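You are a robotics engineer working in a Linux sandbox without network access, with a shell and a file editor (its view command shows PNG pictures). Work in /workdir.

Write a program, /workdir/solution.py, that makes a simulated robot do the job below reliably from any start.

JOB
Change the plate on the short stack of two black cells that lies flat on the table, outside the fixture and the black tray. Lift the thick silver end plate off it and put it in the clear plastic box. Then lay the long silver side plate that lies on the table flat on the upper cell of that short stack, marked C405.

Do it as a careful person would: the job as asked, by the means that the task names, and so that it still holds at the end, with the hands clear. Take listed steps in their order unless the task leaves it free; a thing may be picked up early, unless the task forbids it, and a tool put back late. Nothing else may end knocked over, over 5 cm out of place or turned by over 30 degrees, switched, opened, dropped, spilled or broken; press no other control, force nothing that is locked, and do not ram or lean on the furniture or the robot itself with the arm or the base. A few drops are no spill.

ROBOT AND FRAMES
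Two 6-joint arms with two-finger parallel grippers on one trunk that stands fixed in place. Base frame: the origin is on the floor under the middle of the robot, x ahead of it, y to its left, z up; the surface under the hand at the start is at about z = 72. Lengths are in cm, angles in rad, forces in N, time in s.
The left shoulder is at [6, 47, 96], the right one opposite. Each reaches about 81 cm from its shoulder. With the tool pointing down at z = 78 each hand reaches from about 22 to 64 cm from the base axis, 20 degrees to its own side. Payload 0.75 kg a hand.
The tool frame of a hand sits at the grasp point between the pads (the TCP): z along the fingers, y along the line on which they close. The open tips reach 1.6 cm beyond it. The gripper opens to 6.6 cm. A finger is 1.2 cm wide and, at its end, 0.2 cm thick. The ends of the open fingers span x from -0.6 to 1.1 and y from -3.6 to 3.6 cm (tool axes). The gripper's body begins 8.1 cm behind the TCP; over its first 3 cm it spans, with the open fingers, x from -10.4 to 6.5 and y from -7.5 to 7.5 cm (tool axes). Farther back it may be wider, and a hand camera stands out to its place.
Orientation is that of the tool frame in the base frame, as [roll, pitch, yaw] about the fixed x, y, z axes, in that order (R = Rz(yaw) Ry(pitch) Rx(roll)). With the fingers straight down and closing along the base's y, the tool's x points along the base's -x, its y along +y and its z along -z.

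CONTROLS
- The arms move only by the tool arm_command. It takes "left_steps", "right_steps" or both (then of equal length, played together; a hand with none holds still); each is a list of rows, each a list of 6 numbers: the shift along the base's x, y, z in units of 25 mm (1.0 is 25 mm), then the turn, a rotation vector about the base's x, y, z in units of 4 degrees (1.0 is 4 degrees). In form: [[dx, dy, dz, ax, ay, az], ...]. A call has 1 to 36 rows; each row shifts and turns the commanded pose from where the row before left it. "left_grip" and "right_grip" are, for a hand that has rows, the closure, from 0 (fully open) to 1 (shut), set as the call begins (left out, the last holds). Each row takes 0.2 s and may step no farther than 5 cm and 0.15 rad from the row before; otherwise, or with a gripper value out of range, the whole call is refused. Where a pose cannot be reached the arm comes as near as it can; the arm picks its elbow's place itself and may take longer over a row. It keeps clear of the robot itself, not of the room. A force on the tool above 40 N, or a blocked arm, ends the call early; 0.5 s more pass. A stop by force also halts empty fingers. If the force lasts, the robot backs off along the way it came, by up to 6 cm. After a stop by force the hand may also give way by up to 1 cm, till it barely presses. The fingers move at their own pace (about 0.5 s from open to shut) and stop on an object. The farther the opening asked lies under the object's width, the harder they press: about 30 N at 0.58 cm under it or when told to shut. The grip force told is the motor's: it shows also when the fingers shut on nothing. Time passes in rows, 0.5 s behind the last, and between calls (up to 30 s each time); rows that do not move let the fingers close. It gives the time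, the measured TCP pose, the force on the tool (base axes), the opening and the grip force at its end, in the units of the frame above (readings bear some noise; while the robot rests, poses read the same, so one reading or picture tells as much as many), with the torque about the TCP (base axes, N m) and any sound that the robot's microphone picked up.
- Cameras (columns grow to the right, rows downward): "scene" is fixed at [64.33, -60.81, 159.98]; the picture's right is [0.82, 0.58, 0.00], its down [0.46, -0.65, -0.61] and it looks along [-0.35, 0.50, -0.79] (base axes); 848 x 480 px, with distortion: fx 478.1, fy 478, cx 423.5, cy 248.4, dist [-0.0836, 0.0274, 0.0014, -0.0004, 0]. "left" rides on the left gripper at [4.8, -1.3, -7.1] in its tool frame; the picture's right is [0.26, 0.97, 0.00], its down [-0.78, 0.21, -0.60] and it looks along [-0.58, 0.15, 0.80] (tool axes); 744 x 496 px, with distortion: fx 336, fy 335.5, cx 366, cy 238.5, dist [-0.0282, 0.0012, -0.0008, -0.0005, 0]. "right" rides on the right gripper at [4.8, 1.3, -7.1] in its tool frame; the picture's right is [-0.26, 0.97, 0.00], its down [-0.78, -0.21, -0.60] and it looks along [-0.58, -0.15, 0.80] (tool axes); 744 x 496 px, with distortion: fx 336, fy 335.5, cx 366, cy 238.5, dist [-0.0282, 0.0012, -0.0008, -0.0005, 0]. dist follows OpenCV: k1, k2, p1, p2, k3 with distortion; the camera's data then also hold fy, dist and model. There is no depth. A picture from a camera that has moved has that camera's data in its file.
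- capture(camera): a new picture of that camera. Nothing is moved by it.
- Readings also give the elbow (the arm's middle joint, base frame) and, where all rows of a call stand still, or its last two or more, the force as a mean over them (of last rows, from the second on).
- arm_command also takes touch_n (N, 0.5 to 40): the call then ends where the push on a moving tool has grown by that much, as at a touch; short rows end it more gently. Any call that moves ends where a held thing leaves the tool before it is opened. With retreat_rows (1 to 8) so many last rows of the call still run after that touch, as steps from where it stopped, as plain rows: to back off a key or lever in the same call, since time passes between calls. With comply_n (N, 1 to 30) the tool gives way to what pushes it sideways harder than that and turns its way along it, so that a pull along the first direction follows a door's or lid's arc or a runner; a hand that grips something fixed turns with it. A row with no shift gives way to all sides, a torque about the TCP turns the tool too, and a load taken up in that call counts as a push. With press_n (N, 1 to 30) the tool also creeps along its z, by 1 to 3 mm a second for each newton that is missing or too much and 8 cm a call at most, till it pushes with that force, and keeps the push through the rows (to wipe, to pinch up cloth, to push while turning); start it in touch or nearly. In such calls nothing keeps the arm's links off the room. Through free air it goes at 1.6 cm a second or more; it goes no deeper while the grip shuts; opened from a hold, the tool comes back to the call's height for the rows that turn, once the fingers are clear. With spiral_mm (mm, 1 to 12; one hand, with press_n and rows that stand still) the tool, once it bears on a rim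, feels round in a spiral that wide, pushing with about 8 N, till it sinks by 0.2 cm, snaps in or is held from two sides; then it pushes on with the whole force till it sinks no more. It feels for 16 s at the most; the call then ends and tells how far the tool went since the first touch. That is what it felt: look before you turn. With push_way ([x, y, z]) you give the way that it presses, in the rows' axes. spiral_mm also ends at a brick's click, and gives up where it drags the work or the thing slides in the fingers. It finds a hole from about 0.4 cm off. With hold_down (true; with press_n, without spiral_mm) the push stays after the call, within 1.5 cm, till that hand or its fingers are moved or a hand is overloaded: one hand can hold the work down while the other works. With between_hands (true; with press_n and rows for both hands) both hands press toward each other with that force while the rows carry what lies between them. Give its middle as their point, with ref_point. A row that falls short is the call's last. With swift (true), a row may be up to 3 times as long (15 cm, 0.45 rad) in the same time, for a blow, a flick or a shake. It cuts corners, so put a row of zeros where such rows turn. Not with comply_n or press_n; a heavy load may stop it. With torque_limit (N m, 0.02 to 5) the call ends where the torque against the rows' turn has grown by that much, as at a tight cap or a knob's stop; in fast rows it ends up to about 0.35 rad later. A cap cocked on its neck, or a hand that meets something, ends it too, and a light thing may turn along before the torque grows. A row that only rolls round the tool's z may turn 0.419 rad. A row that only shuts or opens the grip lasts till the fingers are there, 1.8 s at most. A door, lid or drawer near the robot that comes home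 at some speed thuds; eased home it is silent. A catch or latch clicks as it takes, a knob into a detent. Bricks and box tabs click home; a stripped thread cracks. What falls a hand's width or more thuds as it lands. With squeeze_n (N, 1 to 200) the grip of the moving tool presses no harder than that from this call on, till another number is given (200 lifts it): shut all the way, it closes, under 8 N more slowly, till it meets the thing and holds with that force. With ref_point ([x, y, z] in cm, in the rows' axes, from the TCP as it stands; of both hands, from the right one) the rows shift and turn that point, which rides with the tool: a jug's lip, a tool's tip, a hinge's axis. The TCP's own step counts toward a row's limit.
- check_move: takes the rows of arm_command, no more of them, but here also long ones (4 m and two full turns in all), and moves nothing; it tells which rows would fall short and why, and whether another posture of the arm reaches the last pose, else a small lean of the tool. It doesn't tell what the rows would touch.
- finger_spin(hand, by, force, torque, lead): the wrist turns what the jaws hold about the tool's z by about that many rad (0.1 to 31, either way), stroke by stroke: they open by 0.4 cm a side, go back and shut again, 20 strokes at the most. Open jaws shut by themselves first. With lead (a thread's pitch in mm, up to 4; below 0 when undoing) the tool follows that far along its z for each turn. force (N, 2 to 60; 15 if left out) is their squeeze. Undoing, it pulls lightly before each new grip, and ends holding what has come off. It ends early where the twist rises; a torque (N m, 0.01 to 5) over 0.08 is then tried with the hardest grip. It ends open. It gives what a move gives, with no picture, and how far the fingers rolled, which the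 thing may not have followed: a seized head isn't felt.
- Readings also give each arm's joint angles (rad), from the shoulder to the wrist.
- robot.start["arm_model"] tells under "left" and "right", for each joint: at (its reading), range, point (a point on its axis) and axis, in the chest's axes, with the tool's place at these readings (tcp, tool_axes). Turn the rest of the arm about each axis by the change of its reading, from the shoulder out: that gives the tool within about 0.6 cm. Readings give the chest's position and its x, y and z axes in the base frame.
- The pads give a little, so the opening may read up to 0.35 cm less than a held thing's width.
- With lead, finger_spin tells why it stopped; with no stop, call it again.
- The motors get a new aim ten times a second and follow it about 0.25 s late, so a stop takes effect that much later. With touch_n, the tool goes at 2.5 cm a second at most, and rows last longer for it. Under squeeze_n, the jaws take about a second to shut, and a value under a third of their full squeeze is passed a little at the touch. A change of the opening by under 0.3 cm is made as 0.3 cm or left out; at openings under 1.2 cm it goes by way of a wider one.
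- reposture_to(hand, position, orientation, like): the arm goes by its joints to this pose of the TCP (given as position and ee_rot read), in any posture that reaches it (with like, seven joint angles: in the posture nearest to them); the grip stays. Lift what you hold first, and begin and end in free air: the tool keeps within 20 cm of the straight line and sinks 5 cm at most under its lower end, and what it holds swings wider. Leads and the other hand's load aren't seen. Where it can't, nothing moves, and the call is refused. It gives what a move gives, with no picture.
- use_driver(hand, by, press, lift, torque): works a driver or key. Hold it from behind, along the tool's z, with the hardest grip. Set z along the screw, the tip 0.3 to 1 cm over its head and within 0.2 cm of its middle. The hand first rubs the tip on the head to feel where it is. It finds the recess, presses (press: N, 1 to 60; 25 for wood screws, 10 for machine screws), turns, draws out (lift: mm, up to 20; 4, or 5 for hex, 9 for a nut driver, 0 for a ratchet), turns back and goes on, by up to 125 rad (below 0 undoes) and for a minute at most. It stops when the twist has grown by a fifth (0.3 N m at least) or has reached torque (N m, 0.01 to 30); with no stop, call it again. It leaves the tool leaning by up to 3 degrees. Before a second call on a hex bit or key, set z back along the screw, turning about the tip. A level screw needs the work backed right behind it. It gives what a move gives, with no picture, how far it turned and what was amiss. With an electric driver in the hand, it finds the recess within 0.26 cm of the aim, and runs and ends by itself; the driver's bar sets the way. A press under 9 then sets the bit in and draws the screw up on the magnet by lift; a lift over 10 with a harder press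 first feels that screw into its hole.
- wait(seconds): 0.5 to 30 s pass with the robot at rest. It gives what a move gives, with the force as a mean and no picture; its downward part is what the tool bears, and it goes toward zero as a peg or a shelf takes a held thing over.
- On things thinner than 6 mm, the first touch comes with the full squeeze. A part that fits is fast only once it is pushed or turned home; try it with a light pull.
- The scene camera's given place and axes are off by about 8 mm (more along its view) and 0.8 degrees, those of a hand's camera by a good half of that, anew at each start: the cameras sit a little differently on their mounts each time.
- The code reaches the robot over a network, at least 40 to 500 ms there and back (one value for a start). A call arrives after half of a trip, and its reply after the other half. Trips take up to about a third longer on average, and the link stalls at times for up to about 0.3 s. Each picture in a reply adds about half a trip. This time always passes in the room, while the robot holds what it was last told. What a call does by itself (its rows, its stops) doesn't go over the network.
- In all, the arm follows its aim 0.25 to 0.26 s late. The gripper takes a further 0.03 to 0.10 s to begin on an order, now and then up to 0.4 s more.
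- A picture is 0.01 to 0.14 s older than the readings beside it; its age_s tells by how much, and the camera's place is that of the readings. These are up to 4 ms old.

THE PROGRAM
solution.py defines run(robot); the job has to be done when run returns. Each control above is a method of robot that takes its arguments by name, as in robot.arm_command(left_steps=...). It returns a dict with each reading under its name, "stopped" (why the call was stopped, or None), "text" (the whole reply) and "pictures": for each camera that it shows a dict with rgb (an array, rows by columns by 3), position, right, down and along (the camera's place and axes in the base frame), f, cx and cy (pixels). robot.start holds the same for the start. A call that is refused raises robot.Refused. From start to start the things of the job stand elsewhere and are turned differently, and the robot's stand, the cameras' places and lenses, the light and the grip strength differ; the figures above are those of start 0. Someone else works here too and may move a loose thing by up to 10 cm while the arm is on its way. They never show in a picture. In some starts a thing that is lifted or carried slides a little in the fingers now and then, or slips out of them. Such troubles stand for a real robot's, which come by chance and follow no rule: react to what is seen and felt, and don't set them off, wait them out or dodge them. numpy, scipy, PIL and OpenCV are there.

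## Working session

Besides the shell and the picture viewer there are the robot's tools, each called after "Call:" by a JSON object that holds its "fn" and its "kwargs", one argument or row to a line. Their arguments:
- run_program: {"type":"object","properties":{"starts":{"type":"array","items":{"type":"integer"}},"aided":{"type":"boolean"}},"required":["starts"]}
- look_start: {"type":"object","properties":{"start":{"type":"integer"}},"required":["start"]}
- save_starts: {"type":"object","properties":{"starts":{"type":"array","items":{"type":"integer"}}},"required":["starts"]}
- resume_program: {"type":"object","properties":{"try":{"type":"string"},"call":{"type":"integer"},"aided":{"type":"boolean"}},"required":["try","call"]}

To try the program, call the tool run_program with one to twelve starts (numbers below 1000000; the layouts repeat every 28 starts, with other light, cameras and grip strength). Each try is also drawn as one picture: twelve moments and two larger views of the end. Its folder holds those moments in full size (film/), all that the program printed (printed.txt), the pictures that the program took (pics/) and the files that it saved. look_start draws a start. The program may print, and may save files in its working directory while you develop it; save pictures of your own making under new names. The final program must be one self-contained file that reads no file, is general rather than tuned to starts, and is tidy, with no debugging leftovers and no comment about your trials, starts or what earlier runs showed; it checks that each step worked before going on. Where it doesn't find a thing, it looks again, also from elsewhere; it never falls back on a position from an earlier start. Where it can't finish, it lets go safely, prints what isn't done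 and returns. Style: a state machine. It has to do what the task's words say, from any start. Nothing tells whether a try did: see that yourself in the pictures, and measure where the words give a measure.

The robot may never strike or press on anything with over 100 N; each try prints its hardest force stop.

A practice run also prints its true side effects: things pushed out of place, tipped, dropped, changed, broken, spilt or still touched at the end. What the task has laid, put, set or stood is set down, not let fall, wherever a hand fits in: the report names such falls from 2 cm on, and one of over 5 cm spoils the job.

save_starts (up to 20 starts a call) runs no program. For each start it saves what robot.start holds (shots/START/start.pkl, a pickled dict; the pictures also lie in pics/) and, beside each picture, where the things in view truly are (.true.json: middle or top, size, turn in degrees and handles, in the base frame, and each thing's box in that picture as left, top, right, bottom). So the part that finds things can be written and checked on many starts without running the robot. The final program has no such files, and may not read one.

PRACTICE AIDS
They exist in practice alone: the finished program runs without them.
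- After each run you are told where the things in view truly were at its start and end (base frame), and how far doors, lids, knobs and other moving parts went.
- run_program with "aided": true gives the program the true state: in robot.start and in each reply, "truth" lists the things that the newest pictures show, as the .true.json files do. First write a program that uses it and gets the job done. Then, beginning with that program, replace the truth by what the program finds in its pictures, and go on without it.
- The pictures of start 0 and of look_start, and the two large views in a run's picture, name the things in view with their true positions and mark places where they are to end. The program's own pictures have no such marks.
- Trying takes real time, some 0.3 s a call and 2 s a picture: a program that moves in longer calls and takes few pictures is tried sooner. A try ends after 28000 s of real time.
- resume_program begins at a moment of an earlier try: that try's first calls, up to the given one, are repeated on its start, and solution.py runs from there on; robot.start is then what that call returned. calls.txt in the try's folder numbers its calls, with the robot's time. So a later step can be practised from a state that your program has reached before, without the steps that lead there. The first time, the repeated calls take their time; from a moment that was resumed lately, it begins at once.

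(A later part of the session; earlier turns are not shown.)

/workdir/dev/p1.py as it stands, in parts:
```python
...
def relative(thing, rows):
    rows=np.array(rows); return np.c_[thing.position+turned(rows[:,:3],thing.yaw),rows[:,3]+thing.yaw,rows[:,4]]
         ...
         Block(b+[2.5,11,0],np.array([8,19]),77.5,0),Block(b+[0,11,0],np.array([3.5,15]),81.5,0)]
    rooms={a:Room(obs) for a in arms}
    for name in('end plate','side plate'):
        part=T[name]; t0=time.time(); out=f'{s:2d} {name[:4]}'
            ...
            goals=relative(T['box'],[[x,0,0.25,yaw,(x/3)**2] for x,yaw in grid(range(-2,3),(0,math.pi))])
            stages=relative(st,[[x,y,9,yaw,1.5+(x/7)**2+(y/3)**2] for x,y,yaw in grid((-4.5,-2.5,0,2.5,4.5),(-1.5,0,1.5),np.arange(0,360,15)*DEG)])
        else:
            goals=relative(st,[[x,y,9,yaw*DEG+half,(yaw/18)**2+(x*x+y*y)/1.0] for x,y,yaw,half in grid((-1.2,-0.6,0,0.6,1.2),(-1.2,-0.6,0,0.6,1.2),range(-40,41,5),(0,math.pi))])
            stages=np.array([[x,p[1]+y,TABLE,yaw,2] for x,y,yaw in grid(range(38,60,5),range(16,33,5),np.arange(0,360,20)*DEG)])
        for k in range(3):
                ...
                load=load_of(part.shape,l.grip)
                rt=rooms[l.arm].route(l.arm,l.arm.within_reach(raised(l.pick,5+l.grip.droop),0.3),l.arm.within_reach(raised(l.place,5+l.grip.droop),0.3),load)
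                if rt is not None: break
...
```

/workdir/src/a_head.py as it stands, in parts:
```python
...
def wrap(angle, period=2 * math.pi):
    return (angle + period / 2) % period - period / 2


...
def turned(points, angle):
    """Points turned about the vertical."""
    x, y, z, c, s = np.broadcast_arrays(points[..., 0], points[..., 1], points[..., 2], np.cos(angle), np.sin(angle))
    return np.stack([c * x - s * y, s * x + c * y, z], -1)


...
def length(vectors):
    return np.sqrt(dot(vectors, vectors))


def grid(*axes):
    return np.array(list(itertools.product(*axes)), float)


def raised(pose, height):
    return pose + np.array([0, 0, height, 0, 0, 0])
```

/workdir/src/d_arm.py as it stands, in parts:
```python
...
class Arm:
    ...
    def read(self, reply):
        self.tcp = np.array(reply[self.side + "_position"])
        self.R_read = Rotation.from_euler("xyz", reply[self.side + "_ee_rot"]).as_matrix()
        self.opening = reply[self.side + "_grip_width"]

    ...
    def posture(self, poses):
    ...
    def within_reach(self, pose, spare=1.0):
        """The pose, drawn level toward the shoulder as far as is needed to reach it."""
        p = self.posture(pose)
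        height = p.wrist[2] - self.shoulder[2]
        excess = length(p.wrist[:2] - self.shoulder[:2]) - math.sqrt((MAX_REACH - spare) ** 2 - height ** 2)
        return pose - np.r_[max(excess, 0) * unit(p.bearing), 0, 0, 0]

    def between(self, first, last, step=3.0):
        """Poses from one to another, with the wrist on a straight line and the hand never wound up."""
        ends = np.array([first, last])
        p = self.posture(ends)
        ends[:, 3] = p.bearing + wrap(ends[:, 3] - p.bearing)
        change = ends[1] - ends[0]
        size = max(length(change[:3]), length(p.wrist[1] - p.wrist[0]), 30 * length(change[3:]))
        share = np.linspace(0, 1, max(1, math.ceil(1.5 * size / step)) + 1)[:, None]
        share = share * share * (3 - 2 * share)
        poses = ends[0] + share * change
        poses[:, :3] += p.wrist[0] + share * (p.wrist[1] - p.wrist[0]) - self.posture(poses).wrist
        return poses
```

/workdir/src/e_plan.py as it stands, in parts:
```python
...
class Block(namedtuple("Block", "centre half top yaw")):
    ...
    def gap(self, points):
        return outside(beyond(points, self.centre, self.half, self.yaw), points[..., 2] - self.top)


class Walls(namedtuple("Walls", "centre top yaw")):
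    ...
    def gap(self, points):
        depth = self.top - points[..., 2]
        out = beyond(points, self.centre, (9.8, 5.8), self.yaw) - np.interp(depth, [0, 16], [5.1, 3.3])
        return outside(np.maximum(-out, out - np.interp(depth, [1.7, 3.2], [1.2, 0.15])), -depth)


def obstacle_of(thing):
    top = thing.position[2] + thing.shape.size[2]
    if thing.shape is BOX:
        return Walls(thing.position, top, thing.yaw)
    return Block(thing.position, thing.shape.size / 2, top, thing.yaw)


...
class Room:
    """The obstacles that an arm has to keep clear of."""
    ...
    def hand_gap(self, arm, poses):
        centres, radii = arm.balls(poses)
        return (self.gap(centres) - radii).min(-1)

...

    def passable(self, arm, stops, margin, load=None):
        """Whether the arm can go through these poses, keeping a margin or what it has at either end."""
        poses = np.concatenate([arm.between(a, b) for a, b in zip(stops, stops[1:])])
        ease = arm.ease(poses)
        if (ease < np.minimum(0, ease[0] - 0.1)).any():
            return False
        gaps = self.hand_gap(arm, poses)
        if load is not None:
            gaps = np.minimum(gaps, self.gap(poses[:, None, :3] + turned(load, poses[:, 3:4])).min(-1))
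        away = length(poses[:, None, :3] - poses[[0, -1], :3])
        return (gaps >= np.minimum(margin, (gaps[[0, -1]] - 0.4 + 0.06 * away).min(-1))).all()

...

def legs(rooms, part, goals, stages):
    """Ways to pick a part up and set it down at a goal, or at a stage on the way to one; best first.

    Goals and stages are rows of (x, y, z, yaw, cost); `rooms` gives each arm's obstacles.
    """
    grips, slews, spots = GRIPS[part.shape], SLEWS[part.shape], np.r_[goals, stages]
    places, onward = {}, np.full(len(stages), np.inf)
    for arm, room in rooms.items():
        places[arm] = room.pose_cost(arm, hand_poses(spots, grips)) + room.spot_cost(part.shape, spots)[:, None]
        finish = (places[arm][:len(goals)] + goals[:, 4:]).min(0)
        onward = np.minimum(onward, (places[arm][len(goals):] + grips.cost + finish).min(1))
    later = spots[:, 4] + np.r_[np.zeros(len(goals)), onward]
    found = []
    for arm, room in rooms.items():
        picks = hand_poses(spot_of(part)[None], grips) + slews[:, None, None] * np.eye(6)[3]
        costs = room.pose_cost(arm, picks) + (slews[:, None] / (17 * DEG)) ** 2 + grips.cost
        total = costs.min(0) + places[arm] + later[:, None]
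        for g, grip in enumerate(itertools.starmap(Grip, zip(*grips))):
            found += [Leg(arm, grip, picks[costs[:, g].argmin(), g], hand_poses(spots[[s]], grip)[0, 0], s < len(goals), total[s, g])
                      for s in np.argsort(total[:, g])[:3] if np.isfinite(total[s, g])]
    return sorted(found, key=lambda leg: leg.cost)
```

```bash
cd /workdir && python3 - <<'EOF'
p='/workdir/src/e_plan.py'; s=open(p).read()
s=s.replace("(9.8, 5.8), self.yaw) - np.interp(depth, [0, 16], [5.1, 3.3])","(10.7, 6.7), self.yaw) - np.interp(depth, [0, 16], [4.1, 2.3])")
a=s.index('    def passable'); b=s.index('def legs')
s=s[:a]+'''    def way_cost(self, arm, stops, load):
        """The cost of going through these poses, and whether it is safe."""
        poses = np.concatenate([arm.between(a, b) for a, b in zip(stops, stops[1:])])
        steps = np.r_[0, length(np.diff(poses * [1, 1, 1, 8, 8, 8], axis=0))]
        ease, gaps = arm.ease(poses), self.hand_gap(arm, poses)
        if load is not None:
            gaps = np.minimum(gaps, self.gap(poses[:, None, :3] + turned(load, poses[:, 3:4])).min(-1))
        away = length(poses[:, None, :3] - poses[[0, -1], :3])
        spare = min((gaps - np.minimum(1.5, (gaps[[0, -1]] - 0.5 + 0.05 * away).min(-1))).min(),
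                    3 * (ease - np.minimum(0, ease[0] - 0.1)).min())
        crowding = np.maximum(1 - gaps / 4.5, 0) ** 2 + 0.3 * (np.maximum(1 - ease / 0.7, 0) ** 2).sum(1)
        return steps @ (0.03 + crowding) + 20 * max(-spare, 0), spare >= 0

    def route(self, arm, first, last, load=None):
        """The stops on a clear way up, across and down from one pose to another, or None."""
        def stops(climb, x1, y1, x2, y2, x, y, turn, straighten):
            height = max(first[2], last[2]) + climb
            up = arm.within_reach(np.r_[first[:2] + [x1, y1], height, first[3:]])
            over = arm.within_reach(np.r_[last[:2] + [x2, y2], height, last[3:]])
            middle = arm.blend(up, over, np.array([[0.5]]))[0]
            bend = np.array([x, y, 0, turn, -straighten * middle[4], 0])
            way = [first, up] + [arm.within_reach(middle + bend)] * bool(bend.any()) + [over]
            return [a for a, b in zip(way, way[1:] + [last]) if abs(a - b).max() > 0.01] + [last]

        choices = [(0, 2, 4, 6, 9, 12, 15, 18)] + [(0, -4, -2, 2, 4)] * 4 + [(0, -7, 7)] * 2 + [(0, -0.7, 0.7), (0, 1)]
        best = [0] * len(choices)
        cost, safe = self.way_cost(arm, stops(*best), load)
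        for i in list(range(len(choices))) * 2:
            for value in choices[i]:
                trial = best[:i] + [value] + best[i + 1:]
                if trial != best and (result := self.way_cost(arm, stops(*trial), load))[0] < cost - 0.02:
                    best, (cost, safe) = trial, result
        return stops(*best)[1:] if safe else None


'''+s[b:]
open(p,'w').write(s)
p='/workdir/src/d_arm.py'; s=open(p).read()
a=s.index('    def between')
s=s[:a]+'''    def blend(self, first, last, shares):
        """Poses part of the way from one to another: the wrist goes straight and the hand is never wound up."""
        ends = np.array([first, last])
        p = self.posture(ends)
        ends[:, 3] = p.bearing + wrap(ends[:, 3] - p.bearing)
        poses = ends[0] + shares * (ends[1] - ends[0])
        poses[:, :3] += p.wrist[0] + shares * (p.wrist[1] - p.wrist[0]) - self.posture(poses).wrist
        return poses

    def between(self, first, last, step=3.0):
        """Poses from one to another, at most a step apart, that start and end gently."""
        rough = self.blend(first, last, np.linspace(0, 1, 5)[:, None])
        size = length(np.diff(rough * [1, 1, 1, 28, 28, 28], axis=0)).sum()
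        shares = np.linspace(0, 1, max(1, math.ceil(1.5 * size / step)) + 1)[:, None]
        return self.blend(first, last, shares * shares * (3 - 2 * shares))

'''
open(p,'w').write(s)
p='/workdir/dev/p1.py'; s=open(p).read()
s=s.replace("raised(l.pick,5+l.grip.droop),0.3),l.arm.within_reach(raised(l.place,5+l.grip.droop),0.3),load)","raised(l.pick,2+l.grip.droop),0.3),l.arm.within_reach(raised(l.place,4+l.grip.droop),0.3),load)")
s=s.replace('''np.arange(0,360,15)*DEG)])
        else''','''np.arange(0,360,15)*DEG)])
            stages=np.r_[stages,[[x,p[1]+y,TABLE,yaw,3.5] for x,y,yaw in grid(range(30,46,4),range(-2,16,4),np.arange(0,360,20)*DEG)]]
            rooms={a:Room(obs+[obstacle_of(T['side plate'])]) for a in arms}
        else''')
s=s.replace('''            goals=relative(st,[[x,y,9,yaw*DEG''','''            rooms={a:Room(obs) for a in arms}
            goals=relative(st,[[x,y,9,yaw*DEG''').replace("TABLE,yaw,2]","TABLE,yaw,3]")
s=s[:s.index('def why')]
open(p,'w').write(s)
EOF
timeout 550 python3 dev/p1.py
```

```text
 0 end  | r#0 c1.6 g(-0.4,0.0) l25 h80>-180 at[0. 0.] gap[2.3 2.6] r[56.9 43.5] rt(3, 96) 0.5s
 0 side | l#0 c1.5 g(1.6,-5.3) l45 h-92>-10 at[0. 0.] gap[2.3 2.3] r[36.2 56.8] rt(3, 92) 1.2s
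 1 end  | r#0 c4.1 g(2.6,-1.6) l40 h5>-15 at[-4.5 -1.5] gap[2.8 2.8] r[56.1 54.6] rt(2, 88) | r#0 c0.4 g(-0.4,0.0) l30 h75>172 at[0. 0.] gap[3.  2.3] r[56.1 45.3] rt(3, 96) 0.8s
 1 side | l#0 c1.6 g(-0.4,-5.3) l45 h-50>-10 at[0.  0.6] gap[2.3 2.3] r[41.7 57.1] rt(3, 94) 0.8s
 2 end  | l#0 c6.5 g(-2.6,-1.6) l45 h-20>-60 at[-4.5  1.5] gap[2.6 2.6] r[57.3 53.2] rt(3, 90) | r#0 c0.6 g(-0.4,0.0) l30 h35>-180 at[0. 0.] gap[3.  2.3] r[56.5 51.7] rt(4, 96) 0.9s
 2 side | l#0 c1.1 g(-1.6,5.3) l45 h21>-5 at[0. 0.] gap[2.3 2.3] r[43.2 56.5] rt(3, 88) 0.9s
 3 end  | l#0 c5.3 g(-2.6,-1.6) l45 h-5>-90 at[-24.   2.] gap[2.6 2.6] r[55.8 41.4] rt(3, 98) | r#0 c0.0 g(-0.4,0.0) l20 h0>0 at[0. 0.] gap[3.2 2.6] r[55.6 41.1] rt(3, 95) 0.9s
 3 side | l#0 c3.2 g(-0.4,5.3) l0 h-2>-140 at[-5. 21.] gap[2.8 2.8] r[49.8 47.4] rt(3, 85) | l#0 c0.2 g(0.4,5.3) l40 h40>0 at[0. 0.] gap[2.4 2.4] r[44.5 55.9] rt(3, 87) 1.8s
 4 end  | r#0 c3.1 g(-0.4,0.0) l30 h70>-180 at[0. 0.] gap[2.  2.3] r[57.5 47.3] rt(4, 96) 0.5s
 4 side | l#0 c0.3 g(0.4,5.3) l40 h3>0 at[0. 0.] gap[2.4 2.4] r[44.8 56.4] rt(3, 87) 0.9s
 5 end  | r#0 c4.9 g(2.6,-1.6) l45 h0>90 at[-4.5 -1.5] gap[2.6 2.5] r[55.9 56.6] rt(2, 88) | r#6 c1.9 g(0.4,0.0) l35 h0>-89 at[ 0. -2.] gap[2.4 1.9] r[56.  41.5] rt(3, 92) 2.7s
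 5 side | l#0 c1.1 g(1.6,-5.3) l45 h77>-5 at[0. 0.] gap[2.3 2.3] r[44.5 56.5] rt(3, 86) 0.9s
 6 end  | r#0 c5.3 g(-2.6,-1.6) l40 h5>0 at[-4.5  1.5] gap[2.8 2.8] r[56.3 54.2] rt(2, 88) | r#0 c1.5 g(-0.4,0.0) l30 h85>-180 at[0. 0.] gap[2.2 2.3] r[56.2 49.8] rt(4, 96) 0.9s
 6 side | r#0 c2.9 g(3.6,-5.3) l40 h58>5 at[0. 0.] gap[2.4 2.4] r[56.8 55.2] rt(2, 87) 0.8s
 7 end  | r#0 c1.6 g(-0.4,0.0) l30 h85>0 at[0. 0.] gap[2.  2.3] r[56.4 28.4] rt(3, 92) 0.5s
 7 side | l#0 c3.2 g(1.6,-5.3) l40 h-53>-15 at[0.  0.6] gap[2.4 2.4] r[32.7 56.9] rt(3, 92) 1.0s
 8 end  | r#0 c1.6 g(-0.4,0.0) l30 h85>0 at[0. 0.] gap[2.  2.3] r[56.4 28.4] rt(3, 92) 0.5s
 8 side | l#0 c3.2 g(-0.4,5.3) l0 h-43>-140 at[-15.  16.] gap[2.8 2.8] r[48.7 45.2] rt(3, 85) | r#0 c0.2 g(0.4,5.3) l35 h40>5 at[0. 0.] gap[2.6 2.6] r[55.8 56. ] rt(2, 85) 1.9s
 9 end  | r#0 c3.1 g(-0.4,0.0) l30 h70>-180 at[0. 0.] gap[2.  2.3] r[57.5 47.2] rt(4, 96) 0.5s
 9 side | l#0 c3.3 g(-0.4,5.3) l0 h-27>-160 at[ 0. 26.] gap[2.8 2.8] r[36.2 48.1] rt(3, 85) | l#0 c0.3 g(0.4,5.3) l40 h20>0 at[0. 0.] gap[2.4 2.4] r[41.1 56.3] rt(3, 87) 2.0s
10 end  | r#0 c3.1 g(-0.4,0.0) l30 h70>-180 at[0. 0.] gap[2.  2.3] r[57.5 47.2] rt(4, 96) 0.4s
10 side | l#0 c0.3 g(-0.4,-5.3) l40 h9>0 at[0. 0.] gap[2.4 2.4] r[37.9 56.3] rt(3, 87) 1.0s
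11 end  | r#0 c0.3 g(-0.4,0.0) l25 h85>170 at[0. 0.] gap[3.1 2.6] r[56.5 40.9] rt(3, 96) 0.5s
11 side | l#4 c3.0 g(-1.6,5.3) l15 h-49>0 at[0.  0.6] gap[2.9 2.9] r[34.1 57.1] rt(3, 88) 2.2s
12 end  | r#0 c2.8 g(-0.4,0.0) l30 h75>0 at[0. 0.] gap[3.  2.3] r[58.  25.6] rt(3, 96) 0.4s
12 side | l#0 c3.0 g(1.6,5.3) l45 h21>-25 at[0. 0.] gap[2.3 2.3] r[48.2 56.6] rt(3, 86) 1.0s
13 end  | r#0 c5.1 g(-2.6,-1.6) l40 h5>-10 at[-20.   6.] gap[2.8 2.8] r[56.3 53.6] rt(3, 88) | r#0 c0.0 g(-0.4,0.0) l10 h80>0 at[0. 0.] gap[3.2 2.6] r[53.  38.5] rt(3, 95) 0.9s
13 side | l#0 c3.8 g(0.4,5.3) l0 h91>100 at[-20.  21.] gap[2.8 2.8] r[53.4 42.9] rt(4, 76) | r#0 c0.8 g(0.4,5.3) l45 h100>10 at[0. 0.] gap[2.3 2.3] r[54.3 55.8] rt(2, 85) 1.7s
14 end  | r#0 c0.6 g(-0.4,0.0) l30 h90>1 at[0. 0.] gap[3.  2.3] r[55.9 25.1] rt(3, 96) 0.5s
14 side | l#0 c0.1 g(-0.4,-5.3) l35 h-130>0 at[0. 0.] gap[2.6 2.6] r[45.2 54.4] rt(3, 85) 1.2s
15 end  | r#0 c3.1 g(-0.4,0.0) l30 h70>-180 at[0. 0.] gap[2.  2.3] r[57.5 47.3] rt(4, 96) 0.5s
15 side | l#0 c0.3 g(0.4,5.3) l40 h-73>0 at[0. 0.] gap[2.4 2.4] r[40.6 56.3] rt(4, 87) 1.1s
16 end  | l#0 c6.5 g(-2.6,-1.6) l45 h-20>-60 at[-4.5  1.5] gap[2.6 2.6] r[57.3 53.2] rt(3, 90) | r#0 c0.7 g(-0.4,0.0) l30 h35>-180 at[0. 0.] gap[3.  2.3] r[56.5 51.7] rt(4, 96) 0.9s
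16 side | l#0 c1.1 g(-1.6,5.3) l45 h91>-5 at[0. 0.] gap[2.3 2.3] r[47.7 56.5] rt(4, 88) 0.9s
17 end  | r#0 c3.4 g(-0.4,0.0) l35 h75>4 at[2.  0.1] gap[2.9 1.9] r[56.7 30.8] rt(3, 96) 0.5s
17 side | l#0 c3.0 g(1.6,5.3) l45 h-93>-25 at[0. 0.] gap[2.3 2.3] r[49.  56.6] rt(4, 88) 1.1s
18 end  | r#0 c3.1 g(-0.4,0.0) l30 h70>-180 at[0. 0.] gap[2.  2.3] r[57.5 47.3] rt(4, 96) 0.5s
18 side | l#0 c0.3 g(-0.4,-5.3) l40 h69>0 at[0. 0.] gap[2.4 2.4] r[43.9 56.3] rt(3, 87) 1.1s
19 end  | l#0 c5.3 g(-2.6,-1.6) l45 h-5>-90 at[-24.   2.] gap[2.6 2.6] r[55.8 41.4] rt(3, 98) | r#0 c0.0 g(-0.4,0.0) l20 h0>0 at[0. 0.] gap[3.2 2.6] r[55.6 41.1] rt(3, 95) 0.9s
19 side | l#0 c1.8 g(1.6,-5.3) l25 h-1>-5 at[-0.6  0. ] gap[2.8 2.8] r[47.5 57.5] rt(3, 86) 1.0s
20 end  | r#0 c3.2 g(-0.4,0.0) l30 h70>179 at[0. 0.] gap[1.9 2.3] r[57.5 51.7] rt(3, 92) 0.5s
20 side | l#0 c3.3 g(0.4,-5.3) l0 h-27>-160 at[ 0. 21.] gap[2.8 2.8] r[44.3 50.4] rt(3, 85) | l#0 c0.3 g(-0.4,-5.3) l40 h20>0 at[0. 0.] gap[2.4 2.4] r[44.2 56.3] rt(3, 87) 1.9s
21 end  | r#0 c1.6 g(-0.4,0.0) l25 h80>-180 at[0. 0.] gap[2.3 2.6] r[56.9 43.5] rt(3, 96) 0.5s
21 side | l#0 c1.5 g(1.6,-5.3) l45 h-173>-10 at[0. 0.] gap[2.3 2.3] r[53.6 56.8] rt(4, 95) 1.0s
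22 end  | r#0 c4.0 g(2.6,-1.6) l30 h0>-30 at[-4.5  0. ] gap[3. 3.] r[55.9 56. ] rt(2, 88) | r#0 c0.9 g(-0.4,0.0) l20 h60>176 at[0. 0.] gap[3.2 2.6] r[56.1 44.5] rt(3, 96) 0.9s
22 side | l#0 c3.2 g(0.4,5.3) l35 h-1>40 at[-20.  16.] gap[2.6 2.6] r[55. 47.] rt(3, 78) | r#0 c0.1 g(0.4,-5.3) l25 h40>-5 at[0. 0.] gap[2.8 2.4] r[54.6 55.8] rt(3, 87) 1.8s
23 end  | r#0 c1.1 g(-0.4,0.0) l30 h85>-3 at[ 1.  -0.1] gap[3.  2.5] r[56.4 24.2] rt(3, 96) 0.5s
23 side | l#0 c2.7 g(-1.6,5.3) l40 h-174>-15 at[0.  0.6] gap[2.4 2.4] r[56.7 56.9] rt(4, 88) 1.0s
24 end  | r#0 c5.3 g(2.6,-1.6) l40 h0>-10 at[-20.   2.] gap[2.4 2.8] r[57.  49.5] rt(3, 88) | r#0 c0.0 g(-0.4,0.0) l10 h80>9 at[0. 0.] gap[3.2 2.6] r[53.9 39.6] rt(3, 95) 0.9s
24 side | l#0 c1.6 g(0.4,5.3) l45 h-56>-10 at[0.  0.6] gap[2.3 2.3] r[51.4 57.1] rt(3, 87) 0.8s
25 end  | l#0 c5.2 g(-2.6,-1.6) l45 h-5>-90 at[-24.  -2.] gap[2.6 2.6] r[55.8 44.1] rt(3, 98) | r#0 c0.0 g(-0.4,0.0) l10 h0>-5 at[0. 0.] gap[3.2 2.6] r[53.5 43.4] rt(3, 95) 0.9s
25 side | l#0 c0.2 g(-0.4,-5.3) l40 h-145>0 at[0. 0.] gap[2.4 2.4] r[52.5 55.8] rt(4, 87) 0.9s
26 end  | r#0 c1.6 g(-0.4,0.0) l25 h80>-180 at[0. 0.] gap[2.3 2.6] r[56.9 43.5] rt(3, 96) 0.5s
26 side | l#0 c1.5 g(-1.6,5.3) l45 h13>-10 at[0. 0.] gap[2.3 2.3] r[40.1 56.8] rt(2, 86) 1.0s
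27 end  | r#0 c0.8 g(-0.4,0.0) l30 h90>4 at[0. 0.] gap[3.  2.3] r[55.9 26.4] rt(3, 96) 0.5s
27 side | l#0 c1.9 g(1.6,5.3) l45 h98>-15 at[0. 0.] gap[2.3 2.3] r[43.7 56.7] rt(4, 88) 1.2s
```

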